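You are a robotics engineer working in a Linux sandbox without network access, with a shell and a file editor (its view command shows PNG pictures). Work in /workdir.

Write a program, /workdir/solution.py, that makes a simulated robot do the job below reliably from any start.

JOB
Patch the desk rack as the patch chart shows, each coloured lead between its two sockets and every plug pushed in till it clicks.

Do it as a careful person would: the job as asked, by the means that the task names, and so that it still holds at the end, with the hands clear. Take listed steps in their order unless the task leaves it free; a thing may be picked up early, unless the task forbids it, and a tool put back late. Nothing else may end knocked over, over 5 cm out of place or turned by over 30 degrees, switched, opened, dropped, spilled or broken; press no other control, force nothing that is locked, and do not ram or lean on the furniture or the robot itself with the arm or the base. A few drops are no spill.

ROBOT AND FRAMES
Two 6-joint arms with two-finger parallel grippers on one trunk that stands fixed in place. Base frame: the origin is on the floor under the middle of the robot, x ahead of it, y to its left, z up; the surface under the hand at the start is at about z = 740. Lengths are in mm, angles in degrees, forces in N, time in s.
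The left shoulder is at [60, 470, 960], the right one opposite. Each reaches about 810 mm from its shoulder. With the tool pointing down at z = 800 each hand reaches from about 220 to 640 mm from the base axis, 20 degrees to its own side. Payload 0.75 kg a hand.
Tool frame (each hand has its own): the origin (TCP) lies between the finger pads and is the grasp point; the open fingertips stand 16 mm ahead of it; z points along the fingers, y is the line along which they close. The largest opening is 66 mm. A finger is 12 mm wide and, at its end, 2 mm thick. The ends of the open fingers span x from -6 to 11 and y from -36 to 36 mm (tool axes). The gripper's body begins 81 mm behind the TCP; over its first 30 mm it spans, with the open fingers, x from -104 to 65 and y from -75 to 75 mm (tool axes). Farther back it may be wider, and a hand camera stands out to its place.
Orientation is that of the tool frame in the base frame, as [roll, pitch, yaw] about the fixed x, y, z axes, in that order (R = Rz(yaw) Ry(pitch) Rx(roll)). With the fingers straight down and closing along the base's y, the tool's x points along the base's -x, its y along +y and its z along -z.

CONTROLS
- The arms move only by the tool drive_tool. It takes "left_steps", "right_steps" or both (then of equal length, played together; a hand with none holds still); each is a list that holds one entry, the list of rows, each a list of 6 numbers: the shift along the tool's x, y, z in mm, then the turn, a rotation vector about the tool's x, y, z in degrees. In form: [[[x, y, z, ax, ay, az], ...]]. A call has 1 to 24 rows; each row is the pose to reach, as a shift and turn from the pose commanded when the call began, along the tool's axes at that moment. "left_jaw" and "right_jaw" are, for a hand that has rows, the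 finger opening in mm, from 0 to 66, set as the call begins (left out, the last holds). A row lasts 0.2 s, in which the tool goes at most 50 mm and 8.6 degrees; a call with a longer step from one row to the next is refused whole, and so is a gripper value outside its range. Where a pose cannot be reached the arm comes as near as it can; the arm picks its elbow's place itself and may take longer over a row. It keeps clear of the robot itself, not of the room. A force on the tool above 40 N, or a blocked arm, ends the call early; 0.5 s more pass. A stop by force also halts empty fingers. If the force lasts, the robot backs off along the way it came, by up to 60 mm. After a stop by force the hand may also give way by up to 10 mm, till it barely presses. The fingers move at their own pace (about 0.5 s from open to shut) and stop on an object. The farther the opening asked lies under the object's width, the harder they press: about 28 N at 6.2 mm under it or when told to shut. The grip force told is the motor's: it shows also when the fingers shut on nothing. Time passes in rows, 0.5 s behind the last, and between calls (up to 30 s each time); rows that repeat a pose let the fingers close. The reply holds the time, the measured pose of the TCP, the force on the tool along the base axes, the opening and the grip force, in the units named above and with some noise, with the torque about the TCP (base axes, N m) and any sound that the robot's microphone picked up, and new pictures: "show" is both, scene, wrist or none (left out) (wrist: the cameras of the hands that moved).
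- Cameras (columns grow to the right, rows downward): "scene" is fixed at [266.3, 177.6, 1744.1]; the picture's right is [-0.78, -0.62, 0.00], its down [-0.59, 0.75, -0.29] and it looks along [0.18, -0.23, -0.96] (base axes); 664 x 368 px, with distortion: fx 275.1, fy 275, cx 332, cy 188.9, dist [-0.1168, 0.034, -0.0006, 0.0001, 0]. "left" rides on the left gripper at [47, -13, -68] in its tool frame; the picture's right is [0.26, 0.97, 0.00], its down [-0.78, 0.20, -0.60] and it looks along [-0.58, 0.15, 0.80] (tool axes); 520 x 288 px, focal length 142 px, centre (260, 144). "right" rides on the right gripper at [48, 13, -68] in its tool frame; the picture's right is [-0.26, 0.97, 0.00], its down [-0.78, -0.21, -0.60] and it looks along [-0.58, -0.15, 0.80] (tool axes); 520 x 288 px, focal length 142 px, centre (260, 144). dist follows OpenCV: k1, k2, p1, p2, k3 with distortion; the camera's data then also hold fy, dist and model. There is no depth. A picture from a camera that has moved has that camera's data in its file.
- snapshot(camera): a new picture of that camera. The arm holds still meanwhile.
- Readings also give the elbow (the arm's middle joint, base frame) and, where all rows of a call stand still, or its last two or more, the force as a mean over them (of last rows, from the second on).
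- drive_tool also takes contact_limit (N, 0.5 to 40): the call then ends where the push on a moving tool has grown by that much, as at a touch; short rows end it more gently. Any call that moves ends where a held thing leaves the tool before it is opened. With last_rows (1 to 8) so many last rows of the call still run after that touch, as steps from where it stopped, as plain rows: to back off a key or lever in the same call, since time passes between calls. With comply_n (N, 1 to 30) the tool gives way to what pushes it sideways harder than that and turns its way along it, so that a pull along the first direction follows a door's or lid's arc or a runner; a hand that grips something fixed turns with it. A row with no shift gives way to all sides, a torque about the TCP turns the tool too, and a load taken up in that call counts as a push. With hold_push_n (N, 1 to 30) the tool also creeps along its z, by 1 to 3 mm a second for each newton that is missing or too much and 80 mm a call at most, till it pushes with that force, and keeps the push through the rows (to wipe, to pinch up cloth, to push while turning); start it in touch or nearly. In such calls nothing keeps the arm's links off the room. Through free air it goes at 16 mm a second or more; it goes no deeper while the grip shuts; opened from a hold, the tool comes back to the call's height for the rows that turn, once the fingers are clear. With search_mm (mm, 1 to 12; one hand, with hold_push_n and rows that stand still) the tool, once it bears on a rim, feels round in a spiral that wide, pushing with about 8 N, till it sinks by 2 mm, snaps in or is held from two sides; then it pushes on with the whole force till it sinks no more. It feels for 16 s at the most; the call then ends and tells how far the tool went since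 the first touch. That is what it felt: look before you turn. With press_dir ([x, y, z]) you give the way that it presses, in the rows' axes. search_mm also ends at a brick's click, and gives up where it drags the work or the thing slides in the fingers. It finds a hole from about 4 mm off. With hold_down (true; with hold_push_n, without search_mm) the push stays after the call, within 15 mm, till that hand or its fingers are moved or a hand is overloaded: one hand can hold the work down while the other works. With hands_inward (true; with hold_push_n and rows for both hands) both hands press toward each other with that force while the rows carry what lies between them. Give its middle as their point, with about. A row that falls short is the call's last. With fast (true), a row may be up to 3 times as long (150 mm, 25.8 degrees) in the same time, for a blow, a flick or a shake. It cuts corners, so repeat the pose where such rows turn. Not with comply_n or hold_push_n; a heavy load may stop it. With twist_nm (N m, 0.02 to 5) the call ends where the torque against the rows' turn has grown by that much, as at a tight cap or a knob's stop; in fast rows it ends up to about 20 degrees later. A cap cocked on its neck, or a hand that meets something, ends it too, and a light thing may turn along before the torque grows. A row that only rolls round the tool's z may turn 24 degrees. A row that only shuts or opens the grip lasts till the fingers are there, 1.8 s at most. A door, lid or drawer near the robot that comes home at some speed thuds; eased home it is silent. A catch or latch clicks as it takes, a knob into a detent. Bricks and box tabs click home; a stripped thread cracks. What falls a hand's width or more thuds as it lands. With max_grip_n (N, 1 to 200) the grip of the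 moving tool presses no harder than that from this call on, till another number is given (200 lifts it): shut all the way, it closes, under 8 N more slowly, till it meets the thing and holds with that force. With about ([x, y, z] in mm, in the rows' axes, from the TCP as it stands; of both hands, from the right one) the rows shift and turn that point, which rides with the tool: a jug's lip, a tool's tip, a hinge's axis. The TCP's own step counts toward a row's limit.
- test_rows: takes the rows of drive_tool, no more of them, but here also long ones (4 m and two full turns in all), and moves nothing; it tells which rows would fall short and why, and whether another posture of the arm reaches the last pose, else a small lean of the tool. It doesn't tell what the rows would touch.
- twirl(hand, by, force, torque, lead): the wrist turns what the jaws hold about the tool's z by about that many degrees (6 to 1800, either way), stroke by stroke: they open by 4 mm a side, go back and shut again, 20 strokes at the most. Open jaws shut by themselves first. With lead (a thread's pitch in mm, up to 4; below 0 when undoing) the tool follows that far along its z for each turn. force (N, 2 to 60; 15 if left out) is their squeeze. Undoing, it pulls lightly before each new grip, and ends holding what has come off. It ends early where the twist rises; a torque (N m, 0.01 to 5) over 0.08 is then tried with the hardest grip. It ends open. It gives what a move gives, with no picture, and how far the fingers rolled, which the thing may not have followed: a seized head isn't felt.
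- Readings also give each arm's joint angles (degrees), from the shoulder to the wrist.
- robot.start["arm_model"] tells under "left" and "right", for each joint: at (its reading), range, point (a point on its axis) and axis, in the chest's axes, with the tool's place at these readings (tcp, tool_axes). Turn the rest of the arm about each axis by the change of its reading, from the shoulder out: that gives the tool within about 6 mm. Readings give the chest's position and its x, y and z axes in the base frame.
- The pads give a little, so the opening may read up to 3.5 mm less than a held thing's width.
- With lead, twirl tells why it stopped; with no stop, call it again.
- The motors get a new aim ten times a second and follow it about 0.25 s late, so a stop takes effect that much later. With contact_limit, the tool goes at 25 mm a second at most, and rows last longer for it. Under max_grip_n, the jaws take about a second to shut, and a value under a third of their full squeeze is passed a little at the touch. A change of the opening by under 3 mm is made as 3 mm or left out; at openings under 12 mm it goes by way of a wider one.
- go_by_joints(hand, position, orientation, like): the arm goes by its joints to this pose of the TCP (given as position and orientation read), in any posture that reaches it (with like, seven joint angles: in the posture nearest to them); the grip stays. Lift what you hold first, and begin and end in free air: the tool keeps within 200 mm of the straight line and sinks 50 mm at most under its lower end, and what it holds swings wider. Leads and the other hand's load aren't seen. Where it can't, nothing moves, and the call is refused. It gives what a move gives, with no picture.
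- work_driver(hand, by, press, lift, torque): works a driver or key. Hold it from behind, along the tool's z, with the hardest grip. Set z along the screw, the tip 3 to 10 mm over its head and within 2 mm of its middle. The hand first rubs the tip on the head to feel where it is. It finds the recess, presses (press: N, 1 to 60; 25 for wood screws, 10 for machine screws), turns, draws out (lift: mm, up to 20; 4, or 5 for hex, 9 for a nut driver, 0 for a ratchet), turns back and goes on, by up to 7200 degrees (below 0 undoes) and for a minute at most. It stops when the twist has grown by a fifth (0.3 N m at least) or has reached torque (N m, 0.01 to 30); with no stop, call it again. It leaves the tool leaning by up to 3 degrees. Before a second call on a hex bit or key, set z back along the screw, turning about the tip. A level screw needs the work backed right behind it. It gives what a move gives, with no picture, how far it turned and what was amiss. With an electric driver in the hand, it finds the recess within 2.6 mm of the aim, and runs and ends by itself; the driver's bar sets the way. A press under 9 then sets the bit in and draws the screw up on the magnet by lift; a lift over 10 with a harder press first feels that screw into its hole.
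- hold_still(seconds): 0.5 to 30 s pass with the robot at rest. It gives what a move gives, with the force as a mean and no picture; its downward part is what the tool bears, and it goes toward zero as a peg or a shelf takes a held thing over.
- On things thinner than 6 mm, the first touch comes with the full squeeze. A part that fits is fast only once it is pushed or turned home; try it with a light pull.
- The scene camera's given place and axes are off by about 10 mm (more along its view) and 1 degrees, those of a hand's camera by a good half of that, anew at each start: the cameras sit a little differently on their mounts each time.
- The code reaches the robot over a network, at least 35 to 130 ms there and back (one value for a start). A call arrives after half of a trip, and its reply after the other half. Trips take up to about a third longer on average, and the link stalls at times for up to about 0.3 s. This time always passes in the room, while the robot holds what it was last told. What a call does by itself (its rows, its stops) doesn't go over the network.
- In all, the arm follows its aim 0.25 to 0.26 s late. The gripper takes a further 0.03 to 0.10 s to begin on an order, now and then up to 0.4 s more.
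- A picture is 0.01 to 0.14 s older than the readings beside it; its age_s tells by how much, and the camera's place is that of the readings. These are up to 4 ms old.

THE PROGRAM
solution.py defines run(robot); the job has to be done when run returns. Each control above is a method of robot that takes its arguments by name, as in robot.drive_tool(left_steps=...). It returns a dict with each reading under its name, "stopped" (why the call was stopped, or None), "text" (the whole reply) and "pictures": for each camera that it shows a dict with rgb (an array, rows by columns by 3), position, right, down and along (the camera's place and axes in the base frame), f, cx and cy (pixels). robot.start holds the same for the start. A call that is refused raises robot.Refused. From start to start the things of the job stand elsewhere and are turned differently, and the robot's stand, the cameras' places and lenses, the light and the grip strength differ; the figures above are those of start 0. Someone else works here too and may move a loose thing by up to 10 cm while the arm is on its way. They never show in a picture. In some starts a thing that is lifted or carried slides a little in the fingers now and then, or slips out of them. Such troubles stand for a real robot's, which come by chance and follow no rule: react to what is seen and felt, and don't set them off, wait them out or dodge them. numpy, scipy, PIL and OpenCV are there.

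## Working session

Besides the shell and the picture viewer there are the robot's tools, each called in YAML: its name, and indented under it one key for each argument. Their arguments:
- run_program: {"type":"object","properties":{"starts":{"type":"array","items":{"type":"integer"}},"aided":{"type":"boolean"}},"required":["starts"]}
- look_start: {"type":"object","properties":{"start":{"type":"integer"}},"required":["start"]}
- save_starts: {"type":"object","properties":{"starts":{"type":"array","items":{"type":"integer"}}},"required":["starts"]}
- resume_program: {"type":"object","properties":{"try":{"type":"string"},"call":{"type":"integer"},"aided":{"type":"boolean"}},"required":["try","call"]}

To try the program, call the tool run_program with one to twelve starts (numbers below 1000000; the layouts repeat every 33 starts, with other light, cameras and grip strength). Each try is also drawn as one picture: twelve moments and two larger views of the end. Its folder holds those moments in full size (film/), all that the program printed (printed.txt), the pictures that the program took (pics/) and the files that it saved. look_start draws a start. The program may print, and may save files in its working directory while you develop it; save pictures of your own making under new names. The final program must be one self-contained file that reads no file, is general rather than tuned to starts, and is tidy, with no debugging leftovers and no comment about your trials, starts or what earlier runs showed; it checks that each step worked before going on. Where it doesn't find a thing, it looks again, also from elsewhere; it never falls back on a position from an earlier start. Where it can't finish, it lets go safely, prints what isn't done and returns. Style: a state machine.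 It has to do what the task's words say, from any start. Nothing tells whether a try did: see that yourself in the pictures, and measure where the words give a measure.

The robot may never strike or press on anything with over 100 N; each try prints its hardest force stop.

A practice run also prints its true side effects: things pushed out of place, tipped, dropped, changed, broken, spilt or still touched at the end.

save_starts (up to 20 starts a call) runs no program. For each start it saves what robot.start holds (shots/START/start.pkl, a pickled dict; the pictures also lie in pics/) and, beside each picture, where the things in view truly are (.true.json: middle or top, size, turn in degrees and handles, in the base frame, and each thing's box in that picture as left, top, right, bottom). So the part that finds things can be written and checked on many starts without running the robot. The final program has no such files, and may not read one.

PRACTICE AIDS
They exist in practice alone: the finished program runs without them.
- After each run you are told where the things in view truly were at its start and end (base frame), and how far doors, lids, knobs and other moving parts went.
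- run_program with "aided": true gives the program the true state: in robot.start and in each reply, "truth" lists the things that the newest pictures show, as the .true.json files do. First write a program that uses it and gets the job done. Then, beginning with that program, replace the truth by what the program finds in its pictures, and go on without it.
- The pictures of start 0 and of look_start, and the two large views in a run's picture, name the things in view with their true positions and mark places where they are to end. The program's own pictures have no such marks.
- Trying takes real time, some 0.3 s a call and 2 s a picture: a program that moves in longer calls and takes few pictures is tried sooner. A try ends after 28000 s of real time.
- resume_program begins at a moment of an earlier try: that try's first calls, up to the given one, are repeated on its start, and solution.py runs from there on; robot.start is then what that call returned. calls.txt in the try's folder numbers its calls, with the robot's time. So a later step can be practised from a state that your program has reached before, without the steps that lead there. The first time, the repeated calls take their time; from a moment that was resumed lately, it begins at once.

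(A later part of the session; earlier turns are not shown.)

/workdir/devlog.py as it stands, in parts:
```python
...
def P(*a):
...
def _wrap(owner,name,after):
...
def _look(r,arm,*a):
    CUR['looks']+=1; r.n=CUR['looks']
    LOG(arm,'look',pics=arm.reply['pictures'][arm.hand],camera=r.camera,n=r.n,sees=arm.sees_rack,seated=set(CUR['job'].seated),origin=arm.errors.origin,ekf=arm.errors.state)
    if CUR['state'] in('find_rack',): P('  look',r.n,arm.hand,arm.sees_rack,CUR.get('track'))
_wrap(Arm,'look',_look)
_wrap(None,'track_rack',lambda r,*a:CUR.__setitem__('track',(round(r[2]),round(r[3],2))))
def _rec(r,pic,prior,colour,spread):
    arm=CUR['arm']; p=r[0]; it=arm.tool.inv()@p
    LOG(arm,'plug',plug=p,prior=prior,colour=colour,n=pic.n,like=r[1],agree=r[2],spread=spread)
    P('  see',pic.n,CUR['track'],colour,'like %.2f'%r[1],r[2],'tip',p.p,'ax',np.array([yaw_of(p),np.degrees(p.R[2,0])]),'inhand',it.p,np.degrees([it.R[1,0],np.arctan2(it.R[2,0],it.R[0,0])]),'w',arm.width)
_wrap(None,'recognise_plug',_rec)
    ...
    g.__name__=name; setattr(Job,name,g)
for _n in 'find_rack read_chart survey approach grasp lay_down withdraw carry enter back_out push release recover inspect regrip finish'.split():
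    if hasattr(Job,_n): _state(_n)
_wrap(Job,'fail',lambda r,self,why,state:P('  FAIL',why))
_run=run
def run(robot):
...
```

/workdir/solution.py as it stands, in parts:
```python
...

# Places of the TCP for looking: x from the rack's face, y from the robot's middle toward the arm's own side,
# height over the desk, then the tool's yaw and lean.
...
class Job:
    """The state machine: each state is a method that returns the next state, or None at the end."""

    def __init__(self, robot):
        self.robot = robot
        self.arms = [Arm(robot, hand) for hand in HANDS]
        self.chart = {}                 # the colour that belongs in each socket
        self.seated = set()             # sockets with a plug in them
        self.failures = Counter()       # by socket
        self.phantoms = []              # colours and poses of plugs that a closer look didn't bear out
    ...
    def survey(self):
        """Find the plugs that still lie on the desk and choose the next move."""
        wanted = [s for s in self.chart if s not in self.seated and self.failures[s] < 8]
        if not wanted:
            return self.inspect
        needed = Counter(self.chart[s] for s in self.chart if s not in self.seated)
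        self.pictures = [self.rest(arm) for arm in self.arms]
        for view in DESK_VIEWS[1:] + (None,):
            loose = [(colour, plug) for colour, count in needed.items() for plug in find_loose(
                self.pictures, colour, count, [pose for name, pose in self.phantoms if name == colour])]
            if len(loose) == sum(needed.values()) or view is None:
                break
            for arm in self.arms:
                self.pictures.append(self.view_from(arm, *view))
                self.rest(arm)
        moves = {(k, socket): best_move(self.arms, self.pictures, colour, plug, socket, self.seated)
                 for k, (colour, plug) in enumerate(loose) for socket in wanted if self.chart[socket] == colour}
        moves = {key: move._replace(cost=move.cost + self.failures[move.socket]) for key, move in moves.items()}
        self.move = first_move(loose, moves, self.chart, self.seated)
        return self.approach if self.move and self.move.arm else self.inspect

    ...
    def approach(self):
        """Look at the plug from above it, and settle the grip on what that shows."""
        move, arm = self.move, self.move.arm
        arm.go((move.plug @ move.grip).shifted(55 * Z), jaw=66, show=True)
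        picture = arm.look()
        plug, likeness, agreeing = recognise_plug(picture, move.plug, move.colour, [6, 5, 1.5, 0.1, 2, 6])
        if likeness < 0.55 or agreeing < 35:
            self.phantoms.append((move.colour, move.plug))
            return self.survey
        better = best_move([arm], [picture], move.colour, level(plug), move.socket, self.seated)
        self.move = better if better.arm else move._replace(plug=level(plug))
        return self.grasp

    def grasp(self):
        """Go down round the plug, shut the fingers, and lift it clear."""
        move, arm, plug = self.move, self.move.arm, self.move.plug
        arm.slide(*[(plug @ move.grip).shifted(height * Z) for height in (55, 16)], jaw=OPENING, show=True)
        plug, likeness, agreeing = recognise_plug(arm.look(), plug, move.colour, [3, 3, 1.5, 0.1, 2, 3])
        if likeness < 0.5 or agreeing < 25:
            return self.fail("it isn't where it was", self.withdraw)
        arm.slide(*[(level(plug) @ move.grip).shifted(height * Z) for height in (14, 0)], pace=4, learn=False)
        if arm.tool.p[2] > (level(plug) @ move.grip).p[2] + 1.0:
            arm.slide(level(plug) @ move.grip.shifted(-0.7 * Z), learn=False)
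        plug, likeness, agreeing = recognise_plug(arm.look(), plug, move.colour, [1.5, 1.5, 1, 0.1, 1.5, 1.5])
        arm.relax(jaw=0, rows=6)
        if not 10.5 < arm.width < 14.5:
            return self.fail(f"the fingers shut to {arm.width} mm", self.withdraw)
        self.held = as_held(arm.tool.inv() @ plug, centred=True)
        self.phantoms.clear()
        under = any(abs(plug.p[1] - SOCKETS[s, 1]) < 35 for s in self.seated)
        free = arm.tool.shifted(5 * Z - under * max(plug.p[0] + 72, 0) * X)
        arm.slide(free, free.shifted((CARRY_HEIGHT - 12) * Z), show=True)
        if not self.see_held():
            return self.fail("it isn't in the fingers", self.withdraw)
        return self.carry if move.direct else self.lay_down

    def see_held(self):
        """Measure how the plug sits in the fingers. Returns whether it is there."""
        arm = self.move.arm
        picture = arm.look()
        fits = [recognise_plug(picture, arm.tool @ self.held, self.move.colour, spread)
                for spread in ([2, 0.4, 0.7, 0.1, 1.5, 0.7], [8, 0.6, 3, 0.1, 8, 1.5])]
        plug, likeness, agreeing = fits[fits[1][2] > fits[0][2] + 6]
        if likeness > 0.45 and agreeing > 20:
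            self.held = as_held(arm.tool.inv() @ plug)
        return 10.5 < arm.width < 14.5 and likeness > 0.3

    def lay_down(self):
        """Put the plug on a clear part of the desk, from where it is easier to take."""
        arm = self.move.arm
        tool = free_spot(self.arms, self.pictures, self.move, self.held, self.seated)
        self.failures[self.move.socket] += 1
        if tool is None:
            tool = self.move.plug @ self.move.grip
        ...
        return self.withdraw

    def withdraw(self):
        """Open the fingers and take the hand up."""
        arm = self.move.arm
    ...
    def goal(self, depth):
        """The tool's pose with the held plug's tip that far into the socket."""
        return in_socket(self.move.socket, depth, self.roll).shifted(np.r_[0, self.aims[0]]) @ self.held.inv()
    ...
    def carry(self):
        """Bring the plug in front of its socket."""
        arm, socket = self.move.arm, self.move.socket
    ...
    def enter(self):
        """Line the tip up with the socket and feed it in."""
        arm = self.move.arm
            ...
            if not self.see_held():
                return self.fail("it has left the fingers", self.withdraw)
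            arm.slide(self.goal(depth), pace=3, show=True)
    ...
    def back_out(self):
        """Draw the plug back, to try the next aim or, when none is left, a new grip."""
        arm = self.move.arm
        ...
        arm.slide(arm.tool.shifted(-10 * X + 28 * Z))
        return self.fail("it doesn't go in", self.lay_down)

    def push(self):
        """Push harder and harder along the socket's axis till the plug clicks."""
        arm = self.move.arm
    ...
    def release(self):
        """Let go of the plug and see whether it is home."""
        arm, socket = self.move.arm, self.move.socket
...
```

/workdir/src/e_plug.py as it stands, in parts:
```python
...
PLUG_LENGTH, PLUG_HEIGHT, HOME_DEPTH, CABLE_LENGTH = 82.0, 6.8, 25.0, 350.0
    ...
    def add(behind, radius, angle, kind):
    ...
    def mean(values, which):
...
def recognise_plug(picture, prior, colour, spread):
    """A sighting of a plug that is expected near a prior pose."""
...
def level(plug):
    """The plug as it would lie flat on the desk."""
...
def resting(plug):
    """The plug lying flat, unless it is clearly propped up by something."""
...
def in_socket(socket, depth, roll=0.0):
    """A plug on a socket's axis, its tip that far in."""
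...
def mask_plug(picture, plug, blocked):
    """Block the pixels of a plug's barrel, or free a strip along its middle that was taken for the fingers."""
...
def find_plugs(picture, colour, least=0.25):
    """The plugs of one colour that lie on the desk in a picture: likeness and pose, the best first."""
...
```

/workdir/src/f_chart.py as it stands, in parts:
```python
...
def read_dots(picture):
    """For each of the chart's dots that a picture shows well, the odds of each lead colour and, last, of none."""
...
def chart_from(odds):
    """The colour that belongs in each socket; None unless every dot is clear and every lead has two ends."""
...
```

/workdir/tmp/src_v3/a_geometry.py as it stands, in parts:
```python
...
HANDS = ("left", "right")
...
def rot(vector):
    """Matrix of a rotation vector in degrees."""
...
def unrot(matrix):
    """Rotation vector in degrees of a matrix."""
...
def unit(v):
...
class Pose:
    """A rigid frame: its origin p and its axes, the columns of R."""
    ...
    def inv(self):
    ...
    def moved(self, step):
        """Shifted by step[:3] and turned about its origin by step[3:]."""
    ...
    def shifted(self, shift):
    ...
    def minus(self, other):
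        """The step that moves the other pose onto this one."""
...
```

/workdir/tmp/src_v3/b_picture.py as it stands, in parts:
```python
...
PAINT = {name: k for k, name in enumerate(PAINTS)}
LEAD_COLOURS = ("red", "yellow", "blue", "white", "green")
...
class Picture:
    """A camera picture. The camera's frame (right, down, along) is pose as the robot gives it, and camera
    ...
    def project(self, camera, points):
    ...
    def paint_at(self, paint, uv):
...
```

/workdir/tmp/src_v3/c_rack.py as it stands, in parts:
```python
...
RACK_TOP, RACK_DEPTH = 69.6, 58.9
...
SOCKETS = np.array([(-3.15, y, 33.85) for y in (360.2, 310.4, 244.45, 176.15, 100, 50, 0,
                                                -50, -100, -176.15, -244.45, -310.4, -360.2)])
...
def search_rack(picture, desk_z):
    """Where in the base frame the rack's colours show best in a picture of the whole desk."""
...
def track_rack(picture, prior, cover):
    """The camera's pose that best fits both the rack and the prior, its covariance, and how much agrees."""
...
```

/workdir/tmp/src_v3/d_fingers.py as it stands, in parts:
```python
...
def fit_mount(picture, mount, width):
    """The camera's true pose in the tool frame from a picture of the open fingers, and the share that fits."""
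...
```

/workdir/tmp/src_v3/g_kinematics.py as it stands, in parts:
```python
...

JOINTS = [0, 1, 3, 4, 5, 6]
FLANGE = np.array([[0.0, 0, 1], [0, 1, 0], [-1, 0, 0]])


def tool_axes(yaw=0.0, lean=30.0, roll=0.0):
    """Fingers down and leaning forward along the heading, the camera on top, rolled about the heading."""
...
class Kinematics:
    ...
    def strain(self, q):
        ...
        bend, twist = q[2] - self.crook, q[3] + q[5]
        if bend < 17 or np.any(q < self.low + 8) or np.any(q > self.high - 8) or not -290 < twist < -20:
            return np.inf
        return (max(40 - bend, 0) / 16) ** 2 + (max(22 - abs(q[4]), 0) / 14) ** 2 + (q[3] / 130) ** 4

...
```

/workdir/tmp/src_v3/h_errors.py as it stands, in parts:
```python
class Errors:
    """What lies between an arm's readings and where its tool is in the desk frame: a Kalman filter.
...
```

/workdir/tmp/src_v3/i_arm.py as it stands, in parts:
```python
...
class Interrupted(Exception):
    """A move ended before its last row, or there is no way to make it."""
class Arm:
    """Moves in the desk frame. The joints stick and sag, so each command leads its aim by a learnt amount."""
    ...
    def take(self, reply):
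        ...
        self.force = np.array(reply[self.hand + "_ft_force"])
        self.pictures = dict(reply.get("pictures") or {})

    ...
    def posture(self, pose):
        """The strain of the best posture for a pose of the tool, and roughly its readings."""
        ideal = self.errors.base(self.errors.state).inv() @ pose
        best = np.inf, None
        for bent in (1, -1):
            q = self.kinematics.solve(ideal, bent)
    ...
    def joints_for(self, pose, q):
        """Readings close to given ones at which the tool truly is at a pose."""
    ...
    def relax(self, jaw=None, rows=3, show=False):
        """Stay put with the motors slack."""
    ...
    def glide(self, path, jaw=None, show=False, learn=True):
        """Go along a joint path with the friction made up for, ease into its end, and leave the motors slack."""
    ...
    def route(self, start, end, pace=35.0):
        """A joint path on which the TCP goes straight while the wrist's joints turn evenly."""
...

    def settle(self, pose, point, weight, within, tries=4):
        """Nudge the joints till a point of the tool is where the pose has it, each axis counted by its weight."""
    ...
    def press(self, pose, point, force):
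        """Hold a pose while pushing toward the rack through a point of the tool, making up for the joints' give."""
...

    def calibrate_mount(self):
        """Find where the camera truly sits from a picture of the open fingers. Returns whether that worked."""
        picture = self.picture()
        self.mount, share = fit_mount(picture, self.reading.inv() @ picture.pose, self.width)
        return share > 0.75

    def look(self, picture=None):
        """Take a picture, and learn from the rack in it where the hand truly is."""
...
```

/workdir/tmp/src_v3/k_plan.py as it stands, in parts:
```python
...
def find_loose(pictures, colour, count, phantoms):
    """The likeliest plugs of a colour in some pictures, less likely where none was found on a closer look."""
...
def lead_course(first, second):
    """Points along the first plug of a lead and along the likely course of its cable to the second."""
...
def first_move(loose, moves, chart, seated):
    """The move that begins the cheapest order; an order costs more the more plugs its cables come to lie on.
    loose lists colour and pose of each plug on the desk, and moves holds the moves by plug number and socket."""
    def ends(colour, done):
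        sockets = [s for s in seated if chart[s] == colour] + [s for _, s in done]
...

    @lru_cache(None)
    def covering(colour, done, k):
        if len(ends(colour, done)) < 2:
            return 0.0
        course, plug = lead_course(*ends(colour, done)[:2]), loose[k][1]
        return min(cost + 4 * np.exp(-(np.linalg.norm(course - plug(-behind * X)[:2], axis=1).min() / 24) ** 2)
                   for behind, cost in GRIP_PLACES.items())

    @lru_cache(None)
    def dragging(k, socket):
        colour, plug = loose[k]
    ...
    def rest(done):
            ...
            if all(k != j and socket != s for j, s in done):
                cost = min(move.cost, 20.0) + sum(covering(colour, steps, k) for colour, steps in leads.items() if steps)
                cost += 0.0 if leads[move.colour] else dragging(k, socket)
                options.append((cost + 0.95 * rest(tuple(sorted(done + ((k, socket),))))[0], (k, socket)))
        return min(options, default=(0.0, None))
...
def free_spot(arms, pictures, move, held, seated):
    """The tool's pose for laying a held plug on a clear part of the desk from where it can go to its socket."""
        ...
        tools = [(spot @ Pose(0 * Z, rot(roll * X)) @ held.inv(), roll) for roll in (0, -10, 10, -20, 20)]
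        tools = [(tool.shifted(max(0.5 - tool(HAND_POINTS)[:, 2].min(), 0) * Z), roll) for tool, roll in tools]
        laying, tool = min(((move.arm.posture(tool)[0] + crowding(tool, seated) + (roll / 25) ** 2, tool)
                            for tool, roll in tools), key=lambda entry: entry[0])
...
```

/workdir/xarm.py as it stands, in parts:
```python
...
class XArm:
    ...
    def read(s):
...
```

View /workdir/tmp/m.png

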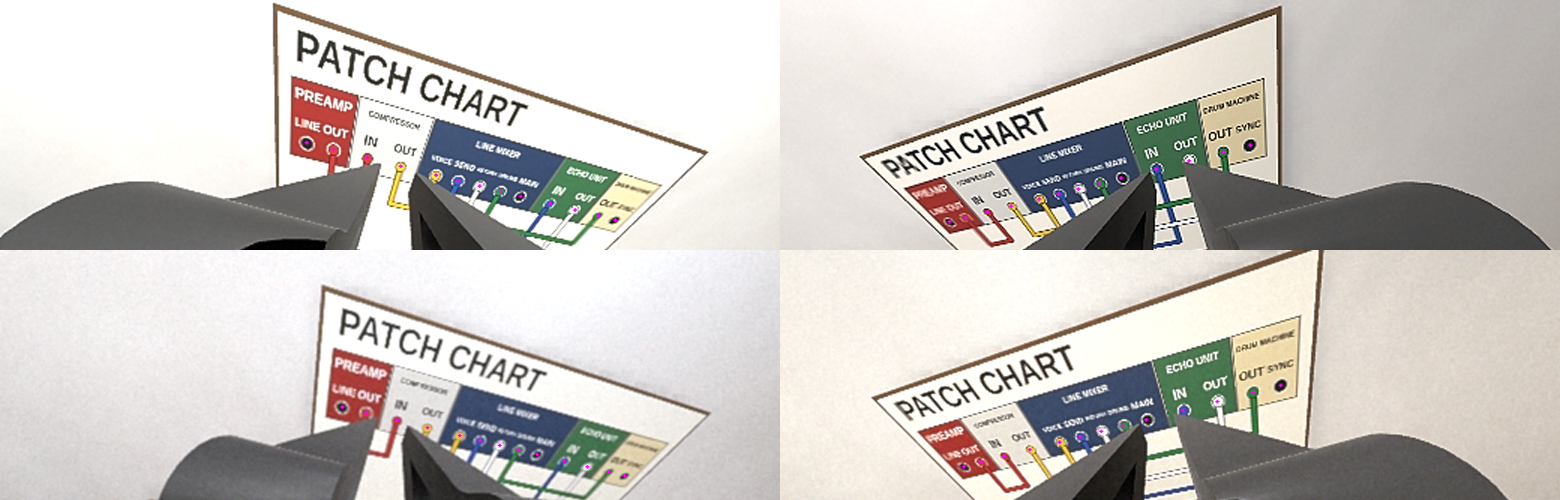

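```bash
cd /workdir && python - <<'E'
s=open('src/g_kinematics.py').read()
s=s.replace('''        if bend < 17 or np.any(q < self.low + 8) or np.any(q > self.high - 8) or not -290 < twist < -20:
            return np.inf
''','''        beyond = max(17 - bend, *(self.low + 8 - q), *(q - self.high + 8), -290 - twist, twist + 20)
        if beyond > 0:
            return HOPELESS + beyond
''')
s=s.replace('''JOINTS = [0, 1, 3, 4, 5, 6]
''','''JOINTS = [0, 1, 3, 4, 5, 6]
HOPELESS = 100.0        # the cost of what can't be done
''')
open('src/g_kinematics.py','w').write(s)

s=open('src/i_arm.py').read()
a=s.index('    def go('); b=s.index('    def settle(')
s=s[:a]+'''    def lines(self, q, poses, pace):
        """A joint path from q on which the tool goes in straight lines through some poses."""
        path = [q]
        for pose in poses:
            origin = self.errors.tool(path[-1])
            step = pose.minus(origin)
            count = int(max(np.linalg.norm(step[:3]), 3 * np.linalg.norm(step[3:])) / pace) + 1
            for t in np.arange(1, count + 1) / count:
                path.append(self.joints_for(origin.moved(t * step), path[-1]))
        return path[1:]

    def go(self, pose, *onward, work=None, jaw=None, show=False, pace=35.0):
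        """Go through free air to a pose and straight on, in the posture that suits the pose of the work to come."""
        q = self.posture(work or pose)[1]
        if q is None:
            raise Interrupted("out of reach")
        q = self.lines(self.joints_for(work or pose, q), [pose], 15.0)[-1]
        self.glide(self.route(self.q, q, pace) + self.lines(q, onward, 9.0), jaw, show)

    def slide(self, *poses, pace=10.0, jaw=None, show=False, learn=True):
        """Go in straight lines through some poses."""
        self.glide(self.lines(self.q, poses, pace), jaw, show, learn)

'''+s[b:]
s=s.replace('''        self.mount, share = fit_mount(picture, self.reading.inv() @ picture.pose, self.width)
        return share > 0.75
''','''        self.mount, share = fit_mount(picture, self.reading.inv() @ picture.pose, self.width)
        return share > 0.75
''')
open('src/i_arm.py','w').write(s)
E
cat > src/j_grips.py <<'E'


# ---------------------------------------------------------------- grips

OPENING = 24.0
STUB = 96.0     # a grip on the cable just behind the plug; it only serves to pull a plug out of a tight place
GRIP_PLACES = {42.0: 0.0, 49.0: 0.15, 57.0: 0.4, 66.0: 0.6, 72.0: 1.0, STUB: 6.0}   # behind the tip, with their costs
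AWKWARD = 5.0   # the cost from which on a plug is better laid down and taken anew
Move = namedtuple("Move", "cost arm colour plug grip behind socket direct")


def hand_points(opening):
    """Points on and between the fingers and on the gripper's body, in the tool frame."""
    fingers = [(x, share * (opening / 2 + 1.9 + 0.4 * t), 16 - t)
               for t in (0, 8, 16, 26, 38, 50) for x in (-1.2 - 0.35 * t, 3.5 - 0.07 * t, 8.5 + 0.21 * t)
               for share in np.linspace(-1, 1, 13)]
    body = [*product((-104, -75), (-25, -8, 8, 25), (-81, -111)), *product((-20, 20), (-75, -55, 55, 75), [-81]),
            *product([65], (-30, 30), [-68])]
    return np.array(fingers + body, float)


HAND_POINTS = hand_points(OPENING)


def intrusion(points, filled, margin):
    """How far points reach into a margin round the plugs in these sockets and their stiff cable ends, or under them."""
    x, y, z = points.T
    depths = [np.minimum(np.minimum(radius - np.abs(y - SOCKETS[socket, 1]), radius + SOCKETS[socket, 2] - z), x + length)
              for socket in filled for radius, length in ((6.5, 60.0), (3.0, 87.0))]
    return max(np.max(depths) + margin, 0.0) if depths else 0.0


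def crowding(tool, filled):
    """The cost of a tool pose for coming close to plugs in their sockets, to the rack or to the desk."""
    points = tool(HAND_POINTS)
    x, _, z = points.T
    if np.minimum(x + 5, RACK_TOP + 5 - z).max() > 0 or z[HAND_POINTS[:, 2] < -60].min() < 10:
        return HOPELESS
    depth = intrusion(points, filled, 4.0)
    return (depth / 3) ** 2 + 20 * (depth > 5.5)


def grip_pose(behind, lean, roll=0.0, turn=0.0):
    """The tool's pose in the frame of a plug that lies on the desk, with the open fingertips just off the desk."""
    axes = tool_axes(turn, lean, roll)
    lowest = (HAND_POINTS[HAND_POINTS[:, 2] == 16] @ axes.T)[:, 2].min()
    reach = (0.3 - PLUG_HEIGHT - lowest) / np.cos(np.radians(roll))
    contact = np.array([3.0, 0, (reach + 3.0 * np.sin(np.radians(lean))) / np.cos(np.radians(lean))])
    return Pose(-behind * X - axes @ contact, axes)


def off_desk(tool):
    """The tool's pose, raised if need be till the fingertips clear the desk."""
    return tool.shifted(max(0.3 - tool(HAND_POINTS)[:, 2].min(), 0) * Z)


def as_held(plug, centred=False):
    """A plug's pose in the tool frame, rolled about its own axis till its y lies along the line of the jaws."""
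    keep = np.array([1, not centred, 1])
    axis = unit(plug.R[:, 0] * keep)
    up = unit(np.cross(axis, -Y * np.sign(axis[0])))
    return Pose(plug.p * keep, np.stack([axis, np.cross(up, axis), up], 1))


def bite(held):
    """How far the fingertips reach past the axis of a held plug."""
    return -held.inv()([(-1.2, 0, 16), (8.5, 0, 16)])[:, 2].min()


def best_roll(arm, held, socket, filled):
    """The least cost of pushing a held plug home in a socket, and the roll about its axis that has it."""
    options = []
    for roll in -arm.side * np.array([0, -10, 10, 18, 26, 33, 40]):
        tool = in_socket(socket, HOME_DEPTH + 1, roll) @ held.inv()
        options.append((arm.posture(tool)[0] + crowding(tool, filled - {socket}) + (roll / 32) ** 2, roll))
    return min(options)


def way_up(tool, held, filled):
    """The least shift along the desk after which the hand and its plug can rise freely."""
    body = (tool @ held)(-np.arange(0, 100, 5)[:, None] * X)

    def cost(shift):
        return (max(body[:, 0].max() + shift[0] + 18, 0) ** 2 / 9 + (intrusion(body + shift, filled, 10.0) / 2) ** 2
                + crowding(tool.shifted(shift), filled) + np.hypot(shift[0], 1.5 * shift[1]) / 25)

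    return min(np.array(list(product(range(0, -101, -5), (0, -8, 8, -16, 16), [0]))), key=cost)


def clutter(pictures, points, colour, plug):
    """How surely a cable or another plug covers each point, in the picture that shows it freest."""
    values = [np.full(len(points), np.nan)]
    for picture in pictures:
        uv = picture.project(picture.camera, points)
        across = unit(np.cross(points - picture.camera.p, plug.R[:, 0]))
        local = plug.inv()(points)
        apart = (np.abs(((points - plug.p) * across).sum(-1)) > 9.5) | (np.abs(local[..., 0] + 55) > 65)
        value = sum(picture.paint_at(PAINT[name], uv) * (apart | (name != colour)) for name in LEAD_COLOURS)
        values.append(np.where(picture.free(uv, 0), value, np.nan))
    values = np.fmin.reduce(values)
    return np.where(np.isnan(values), 0.25, values)


def hindrance(pictures, plug, colour, behind, snags):
    """The cost of gripping a plug at a place, for what lies where the fingertips go and for grips that failed there."""
    spots = np.array(list(product(np.arange(-8, 8.1, 2) - behind, np.arange(-15, 15.1, 1.5), [-1.5])))
    covered = clutter(pictures, plug(spots), colour, plug)
    failed = sum(np.exp(-(np.linalg.norm(plug(-behind * X) - snag) / 13) ** 2) for snag in snags)
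    return 25 * np.maximum(covered - 0.3, 0).mean() + 4 * failed


def best_move(arms, pictures, colour, plug, socket, filled, snags=()):
    """The cheapest way to take a plug to a socket; failing that, to take it up so as to lay it down better."""
    places = {behind: cost + hindrance(pictures, plug, colour, behind, snags) for behind, cost in GRIP_PLACES.items()}
    best = Move(HOPELESS, None, colour, plug, None, None, socket, False)
    for arm, (behind, cost) in product(arms, sorted(places.items(), key=lambda entry: entry[1])):
        for lean, turn, extra in ((30, 0, 0.0), (24, 0, 0.2), (10, 0, AWKWARD), (10, 180, AWKWARD + 1)):
            if cost + extra >= best.cost:
                continue
            grips = [(grip_pose(behind, lean, roll, turn), roll) for roll in (0, -7, 7, -13, 13)]
            taking, grip = min(((arm.posture(plug @ grip)[0] + crowding(plug @ grip, filled) + (roll / 11) ** 2, grip)
                                for grip, roll in grips), key=lambda entry: entry[0])
            if cost + extra + taking >= best.cost:
                continue
            pushing = best_roll(arm, as_held(grip.inv()), socket, filled)[0] if lean > 20 and behind < STUB else HOPELESS
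            direct = pushing < AWKWARD
            total = cost + taking + (extra + pushing if direct else max(extra, AWKWARD))
            if total < best.cost:
                best = Move(total, arm, colour, plug, grip, behind, socket, direct)
    return best
E
python - <<'E'
s=open('/workdir/src/k_plan.py').read()
s=s.replace('seated','filled')
a=s.index('    @lru_cache(None)\n    def covering'); b=s.index('    @lru_cache(None)\n    def dragging')
s=s[:a]+'''    @lru_cache(None)
    def covering(colour, done, k):
        grips = loose[k][1](-np.array(list(GRIP_PLACES))[:, None] * X)
        cost = sum(10.0 * (np.abs(grips[:, 1] - SOCKETS[s, 1]) < 34) * (grips[:, 0] > -92) for _, s in done)
        if len(ends(colour, done)) > 1:
            course = lead_course(*ends(colour, done)[:2])
            cost = cost + 3 * np.exp(-(np.linalg.norm(course - grips[:, None, :2], axis=2).min(1) / 20) ** 2)
        return cost

'''+s[b:]
s=s.replace('''                cost = min(move.cost, 20.0) + sum(covering(colour, steps, k) for colour, steps in leads.items() if steps)
                cost += 0.0 if leads[move.colour] else dragging(k, socket)
''','''                covered = sum(covering(colour, steps, k) for colour, steps in leads.items() if steps)
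                cost = min(move.cost, 20.0) + np.min(covered + place_costs)
                cost += 0.0 if leads[move.colour] else dragging(k, socket)
                cost += 0.25 * sum(begun[colour] + len(steps) == 1 for colour, steps in leads.items() if colour != move.colour)
''')
s=s.replace('''    def ends(colour, done):''','''    begun = Counter(chart[s] for s in filled)
    place_costs = np.array(list(GRIP_PLACES.values()))

    def ends(colour, done):''')
s=s.replace('''        tools = [(tool.shifted(max(0.5 - tool(HAND_POINTS)[:, 2].min(), 0) * Z), roll) for tool, roll in tools]
''','''        tools = [(off_desk(tool), roll) for tool, roll in tools]
''')
s=s.replace('''    best = np.inf, None
    for cost, spot''','''    best = HOPELESS, None
    for cost, spot''')
open('/workdir/src/k_plan.py','w').write(s)
E
cat > src/m_job.py <<'E'


# ---------------------------------------------------------------- the job

DESK_HEIGHT = 740.0
CARRY_HEIGHT = 56.0
PATIENCE = 9            # setbacks after which a socket is given up
MOST_STATES = 600

# Places of the TCP for looking: x from the rack's face, y from the robot's middle toward the arm's own side,
# height over the desk, then the tool's yaw and lean.
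RACK_VIEWS = ((-190, 250, 210, 0, 60), (-110, 70, 150, 0, 50), (-130, 170, 110, 0, 42), (-100, 300, 120, 0, 45),
              (-160, 130, 170, 0, 55))
CHART_VIEWS = ((0, 150, 305, 0, 88), (-10, 70, 305, 0, 88), (-20, 240, 315, 0, 86), (-50, 130, 330, 0, 85))
DESK_VIEWS = ((-205, 280, 185, -12, 34), (-170, 110, 130, -12, 30), (-250, 300, 200, -12, 22), (-90, 200, 160, 10, 30))
ASIDE = (-205, 420, 200, 0, 34)

# Aims round a socket's middle (y, z), tried one after another while the tip bears on the rim.
AIMS = ((0, 0), (0, 0), (0, -2.2), (0, 2.2), (2.2, 0), (-2.2, 0))


class Job:
    """The state machine: each state is a method that returns the next state, or None at the end."""

    def __init__(self, robot):
        self.robot = robot
        self.arms = [Arm(robot, hand) for hand in HANDS]
        self.scene = Picture(robot.start["pictures"]["scene"])
        self.chart = {}                 # the colour that belongs in each socket
        self.filled = set()             # sockets with a plug in them
        self.doubtful = set()           # those whose plug is to be looked at
        self.home = set()               # those whose plug was seen to be home since a hand last worked
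        self.setbacks = Counter()       # by socket; None counts the others
        self.phantoms = []              # colours and poses of plugs that a closer look didn't bear out
        self.snags = []                 # places where a grip failed
        self.pictures = []              # of the desk, from the latest survey
        self.move = self.held = None    # the move in hand, and its plug's pose in the tool frame
        self.roll, self.aims = 0.0, list(AIMS)
        self.states = self.stops = 0

    def run(self):
        state = self.find_rack
        while state and self.states < MOST_STATES + 30:
            self.states += 1
            try:
                state, self.stops = state(), 0 if state == self.survey else self.stops
            except (Interrupted, np.linalg.LinAlgError) as why:
                self.stops += 1
                state = self.setback(f"{state.__name__} ended early: {why}", self.recover)
        self.report()

    def setback(self, why, state):
        socket = self.move.socket if self.move else None
        self.setbacks[socket] += 1
        print(why if socket is None else f"{self.chart[socket]} plug for socket {socket + 1}: {why}")
        return state

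    def report(self):
        missing = [f"{colour} plug in socket {s + 1}" for s, colour in self.chart.items() if s not in self.home]
        if not self.chart:
            print("Not done: nothing is patched, since the rack or its chart wasn't made out.")
        else:
            print("Not done or not confirmed: " + ", ".join(missing) if missing else "All leads are patched.")

    # ------------------------------------------------------------ getting to know the place

    def travel(self, arm, x, y, z, yaw, lean, jaw=14, show=False):
        place = [x, arm.side * y - arm.errors.origin[1], z]
        arm.go(Pose(place, tool_axes(arm.side * yaw, lean)), jaw=jaw, show=show)

    def view_from(self, arm, view):
        self.travel(arm, *view, show=True)
        picture = arm.look()
        for socket in self.filled:
            mask_plug(picture, in_socket(socket, HOME_DEPTH), True)
        return picture

    def make_room(self, arm, y):
        """Take the other hand aside if it is near this place along the rack."""
        other = self.arms[arm is self.arms[0]]
        if other.side * (other.tool.p[1] - y) < 230:
            self.travel(other, *ASIDE)

    def find_rack(self):
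        """Find the rack in the scene picture, and the hand cameras' true places in their pictures of the fingers."""
        origin = search_rack(self.scene, DESK_HEIGHT)
        camera, _, value, _ = track_rack(self.scene, self.scene.pose.shifted(-origin), np.diag([12, 12, 12, 1, 1, 1]) ** 2)
        origin[:2] = (self.scene.pose @ camera.inv()).p[:2]
        for arm in self.arms:
            arm.errors = Errors(arm.kinematics, origin, 15)
        if value > 18:
            return self.calibrate
        return self.setback("The rack doesn't show in the scene picture.", self.clear_view)

    def clear_view(self):
        """Take the hands out of the scene camera's way."""
        if self.setbacks[None] > 4:
            return None
        for arm in self.arms:
            arm.glide(arm.route(arm.q, arm.kinematics.place(arm.reading.p + arm.side * 60 * Y + 15 * Z, arm.q)))
        self.scene = Picture(self.robot.snapshot(camera="scene")["pictures"]["scene"])
        return self.find_rack

    def calibrate(self):
        """Let each arm learn its own errors by looking at the rack from several places."""
        for arm in self.arms:
            for shift in (30, 60, 90, None):
                picture = arm.picture()
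                if arm.calibrate_mount(picture) or shift is None:
                    break
                arm.slide(arm.tool.shifted(arm.side * shift * Y), jaw=66, show=True)
            arm.look(picture)
        for arm in self.arms:
            self.travel(arm, -200, 330, 230, 0, 30, jaw=66)
        for arm in self.arms:
            sightings = 0
            for view in RACK_VIEWS:
                if sightings < 3:
                    self.view_from(arm, view)
                    sightings += arm.sees_rack
            self.view_from(arm, DESK_VIEWS[0])
            if sightings < 2:
                return self.setback(f"The {arm.hand} hand's camera doesn't make out the rack.", self.clear_view)
        return self.survey if self.chart else self.read_chart

    def read_chart(self):
        """Look at the chart with one hand after the other, till every dot is clear."""
        odds = 0.0
        for view, arm in product(CHART_VIEWS, self.arms):
            x, y, *rest = view
            odds = odds + read_dots(self.view_from(arm, (x, y + arm.side * arm.errors.origin[1], *rest)))
            self.view_from(arm, DESK_VIEWS[0])
            self.chart = chart_from(odds) or {}
            if self.chart:
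                return self.survey
        return self.finish

    def survey(self):
        """Find the plugs that still lie on the desk and choose the next move."""
        self.move = None
        wanted = [s for s in self.chart if s not in self.filled and self.setbacks[s] < PATIENCE]
        if self.states > MOST_STATES:
            return self.finish
        if self.doubtful or not wanted:
            self.doubtful = self.doubtful or {s for s in self.filled - self.home if self.setbacks[s] < PATIENCE}
            return self.inspect if self.doubtful else self.finish
        needed = Counter(self.chart[s] for s in self.chart if s not in self.filled)
        self.pictures = [self.view_from(arm, DESK_VIEWS[0]) for arm in self.arms]
        for view in DESK_VIEWS[1:] + (None,):
            loose = [(colour, plug) for colour, count in needed.items() for plug in find_loose(
                self.pictures, colour, count, [pose for name, pose in self.phantoms if name == colour])]
            if len(loose) == sum(needed.values()) or view is None:
                break
            for arm in self.arms:
                self.pictures.append(self.view_from(arm, view))
                self.travel(arm, *DESK_VIEWS[0])
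        moves = {(k, socket): best_move(self.arms, self.pictures, colour, plug, socket, self.filled, self.snags)
                 for k, (colour, plug) in enumerate(loose) for socket in wanted if self.chart[socket] == colour}
        moves = {key: move._replace(cost=move.cost + 0.5 * self.setbacks[move.socket])
                 for key, move in moves.items() if move.arm}
        self.move = first_move(loose, moves, self.chart, self.filled)
        if self.move:
            return self.approach
        self.setbacks.update(3 * wanted)
        self.phantoms.clear()
        return self.setback("No plug that is still wanted shows where a hand can take it.", self.survey)

    # ------------------------------------------------------------ taking a plug up

    def approach(self):
        """Look at the plug from above it, and settle the grip on what that shows."""
        move, arm = self.move, self.move.arm
        tool = move.plug @ move.grip
        self.make_room(arm, max(tool.p[1], SOCKETS[move.socket, 1], key=lambda y: -arm.side * y))
        arm.go(tool.shifted(55 * Z), work=tool, jaw=66, show=True)
        picture = arm.look()
        seen = locate_plug(picture, move.plug, move.colour)
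        if seen is None:
            self.phantoms.append((move.colour, move.plug))
            return self.survey
        self.move = best_move([arm], [picture], move.colour, resting(seen), move.socket, self.filled, self.snags)
        if self.move.arm:
            return self.grasp
        self.snags.append(move.plug(-move.behind * X))
        return self.setback("there is no room for the hand", self.survey)

    def grasp(self):
        """Go down round the plug and shut the fingers."""
        move, arm = self.move, self.move.arm
        self.home.clear()
        tool = off_desk(move.plug @ move.grip)
        arm.go(tool.shifted(55 * Z), tool.shifted(16 * Z), work=tool, jaw=OPENING, show=True)
        seen = recognise_plug(arm.look(), move.plug, move.colour, [3, 3, 1.5, 0.1, 2, 3])
        if seen.likeness < 0.45 or seen.agreeing < 20:
            return self.miss("it isn't where it was")
        plug = resting(seen.plug)
        tool = off_desk(plug @ move.grip)
        arm.slide(tool.shifted(14 * Z), tool, pace=4, learn=False)
        if arm.tool.p[2] > tool.p[2] + 1.0:
            arm.slide(tool.shifted(-0.7 * Z), learn=False)
        picture = arm.look()
        mask_plug(picture, plug, False)
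        seen = recognise_plug(picture, plug, move.colour, [2, 2, 1.2, 0.1, 2, 2])
        held = arm.tool.inv() @ (seen.plug if seen.agreeing > 20 else plug)
        if abs(held(-move.behind * X)[1]) > 6 or bite(as_held(held)) < max(bite(as_held(move.grip.inv())) - 3, 1.5):
            return self.miss("the fingers don't get down round it")
        arm.relax(jaw=0, rows=6)
        if not (2 < arm.width < 8 if move.behind == STUB else 10 < arm.width < 14.5):
            return self.miss(f"the fingers shut to {arm.width} mm")
        self.held = as_held(held, centred=True)
        self.phantoms.clear()
        return self.drag if move.behind == STUB else self.lift

    def miss(self, why):
        self.snags.append(self.move.plug(-self.move.behind * X))
        return self.setback(why, self.withdraw)

    def drag(self):
        """Pull the plug back by its cable, to where the fingers can get at it."""
        arm = self.move.arm
        back = np.clip(arm.tool(self.held.p)[0] + 65, 35, 70)
        arm.slide(arm.tool.shifted(2 * Z), arm.tool.shifted(2 * Z - back * X), pace=6, learn=False)
        self.setbacks[self.move.socket] += 1
        return self.withdraw

    def lift(self):
        """Take the plug out from under whatever is above it, and up."""
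        arm = self.move.arm
        raised = arm.tool.shifted(4 * Z)
        free = raised.shifted(way_up(arm.tool, self.held, self.filled))
        arm.slide(raised, free, free.shifted((CARRY_HEIGHT - free.p[2] + 10) * Z), pace=9, show=True)
        if not self.see_held():
            return self.setback("it isn't in the fingers", self.withdraw)
        return self.carry if self.move.direct else self.lay_down

    def see_held(self):
        """Measure how the plug sits in the fingers. Returns whether it is there."""
        arm = self.move.arm
        picture, prior = arm.look(), arm.tool @ self.held
        mask_plug(picture, prior, False)
        seen = recognise_plug(picture, prior, self.move.colour, [3, 0.4, 2, 0.1, 5, 0.7])
        if seen.agreeing < 54:
            wide = recognise_plug(picture, prior, self.move.colour, [10, 0.6, 4, 0.1, 14, 1.5])
            seen = max(seen, wide, key=lambda sighting: sighting.agreeing)
        if seen.likeness > 0.45 and seen.agreeing > 25:
            self.held = as_held(arm.tool.inv() @ seen.plug)
        return 8 < arm.width < 14.5 and seen.likeness > 0.3

    def lay_down(self):
        """Put the plug on a clear part of the desk, from where it is easier to take."""
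        arm = self.move.arm
        self.setbacks[self.move.socket] += 1
        tool = free_spot(self.arms, self.pictures, self.move, self.held, self.filled)
        tool = tool or off_desk(level(self.move.plug) @ self.held.inv())
        self.make_room(arm, tool.p[1])
        arm.go(tool.shifted((CARRY_HEIGHT - PLUG_HEIGHT) * Z), work=tool, pace=20)
        arm.slide(tool.shifted(0.7 * Z), pace=7, learn=False)
        return self.withdraw

    def withdraw(self):
        """Open the fingers and take the hand up."""
        arm = self.move.arm
        self.held = None
        arm.relax(jaw=OPENING, rows=4)
        clear = arm.tool.shifted(-30 * arm.tool.R[:, 2])
        arm.slide(clear, clear.shifted(max(95 - clear.p[2], 0) * Z), pace=12)
        return self.survey

    # ------------------------------------------------------------ plugging it in

    def goal(self, depth):
        """The tool's pose with the held plug's tip that far into the socket."""
        return in_socket(self.move.socket, depth, self.roll).shifted(np.r_[0, self.aims[0]]) @ self.held.inv()

    def tip(self):
        """Where the held plug's tip is, from the mouth of its socket."""
        return self.move.arm.tool(self.held.p) - SOCKETS[self.move.socket]

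    def fits(self):
        """Whether the plug is held so that the hand can push it home."""
        tool = self.goal(HOME_DEPTH + 1)
        return crowding(tool, self.filled - {self.move.socket}) + self.move.arm.posture(tool)[0] < 15

    def carry(self):
        """Bring the plug in front of its socket."""
        arm, socket = self.move.arm, self.move.socket
        cost, self.roll = best_roll(arm, self.held, socket, self.filled)
        if cost > AWKWARD + 3:
            return self.lay_down
        self.aims = list(AIMS)
        above = self.goal(-26).shifted((CARRY_HEIGHT - SOCKETS[socket, 2]) * Z)
        arm.go(above, self.goal(-20), work=self.goal(HOME_DEPTH), pace=20, show=True)
        return self.enter

    def enter(self):
        """Line the tip up with the socket and feed it in."""
        arm = self.move.arm
        for depth in (-11, -4, None):
            if not self.see_held():
                return self.setback("it has left the fingers", self.withdraw)
            if not self.fits():
                return self.back_out
            if depth is not None:
                arm.slide(self.goal(depth), pace=3, show=True)
        arm.settle(self.goal(-2.5), self.held.p, np.array([0.25, 1, 1]), 0.9)
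        arm.slide(self.goal(8), pace=2, learn=False)
        return self.push if self.tip()[0] > 5.2 else self.back_out

    def back_out(self):
        """Draw the plug back, to try the next aim or, when none is left, a new grip."""
        arm = self.move.arm
        arm.relax()
        arm.slide(arm.tool.shifted(-max(self.tip()[0] + 18, 0) * X), pace=4, show=True, learn=False)
        self.filled.discard(self.move.socket)
        if len(self.aims) > 1 and self.fits():
            self.aims.pop(0)
            return self.enter
        arm.slide(arm.tool.shifted(-10 * X + (CARRY_HEIGHT - SOCKETS[0, 2]) * Z))
        return self.setback("it doesn't go in", self.lay_down)

    def push(self):
        """Push harder and harder along the socket's axis till the plug clicks."""
        arm = self.move.arm
        arm.clicked = False
        for force in (5, 9, 13, 16, 18.5, 21, 23.5, 26, 28, 30, 32):
            arm.press(self.goal(min(self.tip()[0] + 1, HOME_DEPTH + 1)), self.held(-self.move.behind * X), force)
            depth = self.tip()[0]
            if arm.clicked or (force >= 18 and depth < 12) or depth > HOME_DEPTH + 3 or arm.force[0] < -32:
                break
        return self.release if arm.clicked or self.tip()[0] > 14 else self.back_out

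    def release(self):
        """Let go of the plug and see whether it is home."""
        arm, socket = self.move.arm, self.move.socket
        self.filled.add(socket)
        self.doubtful.add(socket)
        self.held = None
        arm.relax()
        arm.relax(jaw=OPENING, rows=4)
        arm.slide(arm.tool.shifted(-30 * arm.tool.R[:, 2]), pace=8, show=True)
        plug = self.plug_in(arm.look(), socket)
        if arm.clicked and plug and self.is_home(plug, socket):
            self.doubtful.remove(socket)
        return self.withdraw

    # ------------------------------------------------------------ checking and mending

    def plug_in(self, picture, socket):
        """The plug that a picture shows in a socket, however deep, or None."""
        sightings = [recognise_plug(picture, in_socket(socket, depth), self.chart[socket], spread)
                     for depth, spread in ((HOME_DEPTH - 2, [4, 1, 1, 0.1, 1.5, 1.5]), (12, [6, 2, 2, 0.1, 5, 4]))]
        seen = sightings[sightings[1].agreeing > sightings[0].agreeing + 8]
        there = np.linalg.norm(seen.plug.p[1:] - SOCKETS[socket, 1:]) < 9 and seen.plug.p[0] > SOCKETS[socket, 0]
        return seen.plug if there and seen.likeness > 0.4 and seen.agreeing > 25 else None

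    def is_home(self, plug, socket):
        return plug(-40 * X)[0] + 40 - SOCKETS[socket, 0] > HOME_DEPTH - 1.9

    def inspect(self):
        """Look at a plug in its socket: it may be home, want another push, or have come out."""
        arm = self.move.arm if self.move else None
        socket = min(self.doubtful)
        nearest = self.arms[int(SOCKETS[socket, 1] + self.arms[0].errors.origin[1] < 0)]
        if arm is not nearest:
            for arm in self.arms:
                self.travel(arm, *DESK_VIEWS[0])
        arm = nearest
        self.move = Move(0.0, arm, self.chart[socket], None, None, None, socket, True)
        self.make_room(arm, SOCKETS[socket, 1])
        for x, roll in ((-50, -10), (-65, 12), (-40, -25)):
            place = [x, SOCKETS[socket, 1] - 1.2 * arm.side * (roll + 10), 105]
            arm.go(Pose(place, tool_axes(0, 30, roll * arm.side)), jaw=66, show=True)
            plug = self.plug_in(arm.look(), socket)
            if plug:
                break
        self.doubtful.remove(socket)
        if plug is None:
            self.filled.remove(socket)
            return self.setback("it isn't in its socket", self.survey)
        if not self.is_home(plug, socket):
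            self.move = self.move._replace(plug=plug)
            return self.setback("it isn't home", self.regrip if self.setbacks[socket] < PATIENCE else self.survey)
        self.home.add(socket)
        return self.inspect if self.doubtful else self.survey

    def regrip(self):
        """Take a plug that is partly in by the taper at its rear, which can't slip through the fingers."""
        move, behind = self.move, 73.0
        held = as_held(grip_pose(behind, 30).inv())
        options = [(*best_roll(arm, held, move.socket, self.filled), arm) for arm in self.arms]
        cost, self.roll, arm = min(options, key=lambda option: option[0])
        if cost >= HOPELESS:
            return self.setback("no hand reaches it", self.survey)
        self.travel(move.arm, *DESK_VIEWS[0])
        self.move = move._replace(arm=arm, behind=behind)
        self.make_room(arm, SOCKETS[move.socket, 1])
        self.home.clear()
        plug = move.plug
        for away in (70, 22, 0):
            tool = Pose(plug.p, rot(unrot(plug.R) * [0, 1, 1]) @ rot(self.roll * X)) @ held.inv()
            if away > 50:
                arm.go(tool.shifted(-away * tool.R[:, 2]), work=tool, jaw=OPENING, show=True)
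            else:
                arm.slide(tool.shifted(-away * tool.R[:, 2]), pace=6, show=True)
            picture = arm.look()
            mask_plug(picture, plug, False)
            plug = self.plug_in(picture, move.socket) or plug
        arm.relax(jaw=0, rows=6)
        if not 8 < arm.width < 14.5:
            return self.setback(f"the fingers shut to {arm.width} mm", self.withdraw)
        self.held, self.aims = as_held(arm.tool.inv() @ plug, centred=True), list(AIMS)
        return self.push

    def recover(self):
        """After a move that ended early: bring a plug that is still held to a safe place, or take the hand up."""
        if self.move is None or self.move.arm is None:
            return self.survey if self.chart else self.clear_view
        arm = self.move.arm
        if self.held is None:
            return self.withdraw
        holding = arm.width > 2 and self.stops < 4
        depth, *aside = self.tip()
        if np.linalg.norm(aside) < 12 and depth > -12:
            return self.back_out if holding and depth < 14 else self.release if depth > 0 else self.withdraw
        return self.lay_down if holding else self.withdraw

    def finish(self):
        """Take both hands away from the work."""
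        self.move = None
        for arm in self.arms:
            self.travel(arm, *DESK_VIEWS[0])
        return None


def run(robot):
    Job(robot).run()
E
python - <<'E'
s=open('/workdir/src/i_arm.py').read()
s=s.replace('''    def calibrate_mount(self):
        """Find where the camera truly sits from a picture of the open fingers. Returns whether that worked."""
        picture = self.picture()
''','''    def calibrate_mount(self, picture):
        """Find where the camera truly sits from a picture of the open fingers. Returns whether that worked."""
''')
open('/workdir/src/i_arm.py','w').write(s)
s=open('/workdir/src/e_plug.py').read()
s+='''

def locate_plug(picture, prior, colour):
    """The pose of a plug that a close picture shows about at a prior pose, be it propped up, or None."""
    seen = recognise_plug(picture, prior, colour, [6, 5, 2, 0.1, 3, 6])
    if seen.agreeing < 60:
        eye = picture.camera.p
        for _, plug in find_plugs(picture, colour):
            middle = plug(-50 * X)
            for height in (PLUG_HEIGHT, 18, 30, 42) if np.linalg.norm(middle - prior(-50 * X)) < 45 else ():
                raised = plug.shifted((eye - middle) * (height - middle[2]) / (eye - middle)[2])
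                other = recognise_plug(picture, raised, colour, [4, 3, 5, 0.1, 10, 5])
                seen = other if other.agreeing > seen.agreeing + 8 else seen
    return seen.plug if seen.likeness > 0.5 and seen.agreeing > 32 else None
'''
open('/workdir/src/e_plug.py','w').write(s)
s=open('/workdir/devlog.py').read()
s=s.replace(".seated",".filled").replace("in('find_rack',)","in('calibrate',)").replace("like=r[1],agree=r[2]","like=r.likeness,agree=r.agreeing").replace("'like %.2f'%r[1],r[2]","'like %.2f'%r.likeness,r.agreeing")
s=s.replace("recover inspect regrip finish","recover inspect regrip finish calibrate clear_view lift drag").replace("_wrap(Job,'fail'","_wrap(Job,'setback'")
s=s.replace("(round(r[2]),round(r[3],2))","(round(r[2]),round(float(r[3]),2))")
s=s.replace("_run=run","""_wrap(None,'read_dots',lambda r,p:P('  dots',p.n,''.join('RYBWG-'[k] if v>0.9 else 'rybwg_'[k] if v>0 else '?' for k,v in zip(r.argmax(1),r.max(1)))))
_wrap(None,'find_chart',lambda r,p:P('  chart',r[0].minus(p.camera),'%.2f'%r[1]))
_wrap(None,'fit_mount',lambda r,*a:P('  mount %.2f'%r[1]))
_wrap(None,'way_up',lambda r,tool,held,f:P('  way_up',r,'bite %.1f'%bite(held)))
_run=run""")
open('/workdir/devlog.py','w').write(s)
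E
./build.sh; cat fe.py | head -40
```

```text
1856 solution.py
from rp import *
st=pickle.load(open('shots/0/start.pkl','rb'))
A=[Arm(FakeRobot(st),h) for h in HANDS]
CH={'red':(1,2),'yellow':(3,4),'blue':(5,9),'white':(6,10),'green':(7,11)}
import dev
dev.hindrance=lambda *a:0
ORG={}
for s in range(33):
    S=pickle.load(open(f'shots/{s}/start.pkl','rb')); sc=Picture(S['pictures']['scene']); org=search_rack(sc,740); cam,_,v,sh=track_rack(sc,sc.pose.shifted(-org),np.diag([12,12,12,1,1,1.])**2)
    o=(sc.pose@cam.inv()).p; o0=o.copy(); o=np.array([505+50*round((o[0]-505)/50),-10+50*round((o[1]+10)/50),740.]); ORG[s]=o
    for a in A: a.errors=Errors(a.kinematics,o,15)
    out=[];t=time.time(); T=truth(s)
    for c in CH:
        P=[p.shifted(-o) for k,p in T if k==c]
        if len(P)<2: out.append(c+'?'); continue
        M=[[best_move(A,[],c,level(p),k,set()) for k in CH[c]] for p in P]
        m=min(((M[0][0],M[1][1]),(M[0][1],M[1][0])),key=lambda e:e[0].cost+e[1].cost)
        out+=[f"{c[0]}{e.socket}:{e.cost:.1f}{e.arm.hand[0] if e.arm else ''}({yaw_of(e.plug):.0f})" for e in m if e.cost>1]
    print(s,o[:2],np.round(o0-o),round(v),round(sh,2),' '.join(out),round(time.time()-t,1))
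pickle.dump(ORG,open('tmp/ORG.pkl','wb'))
```

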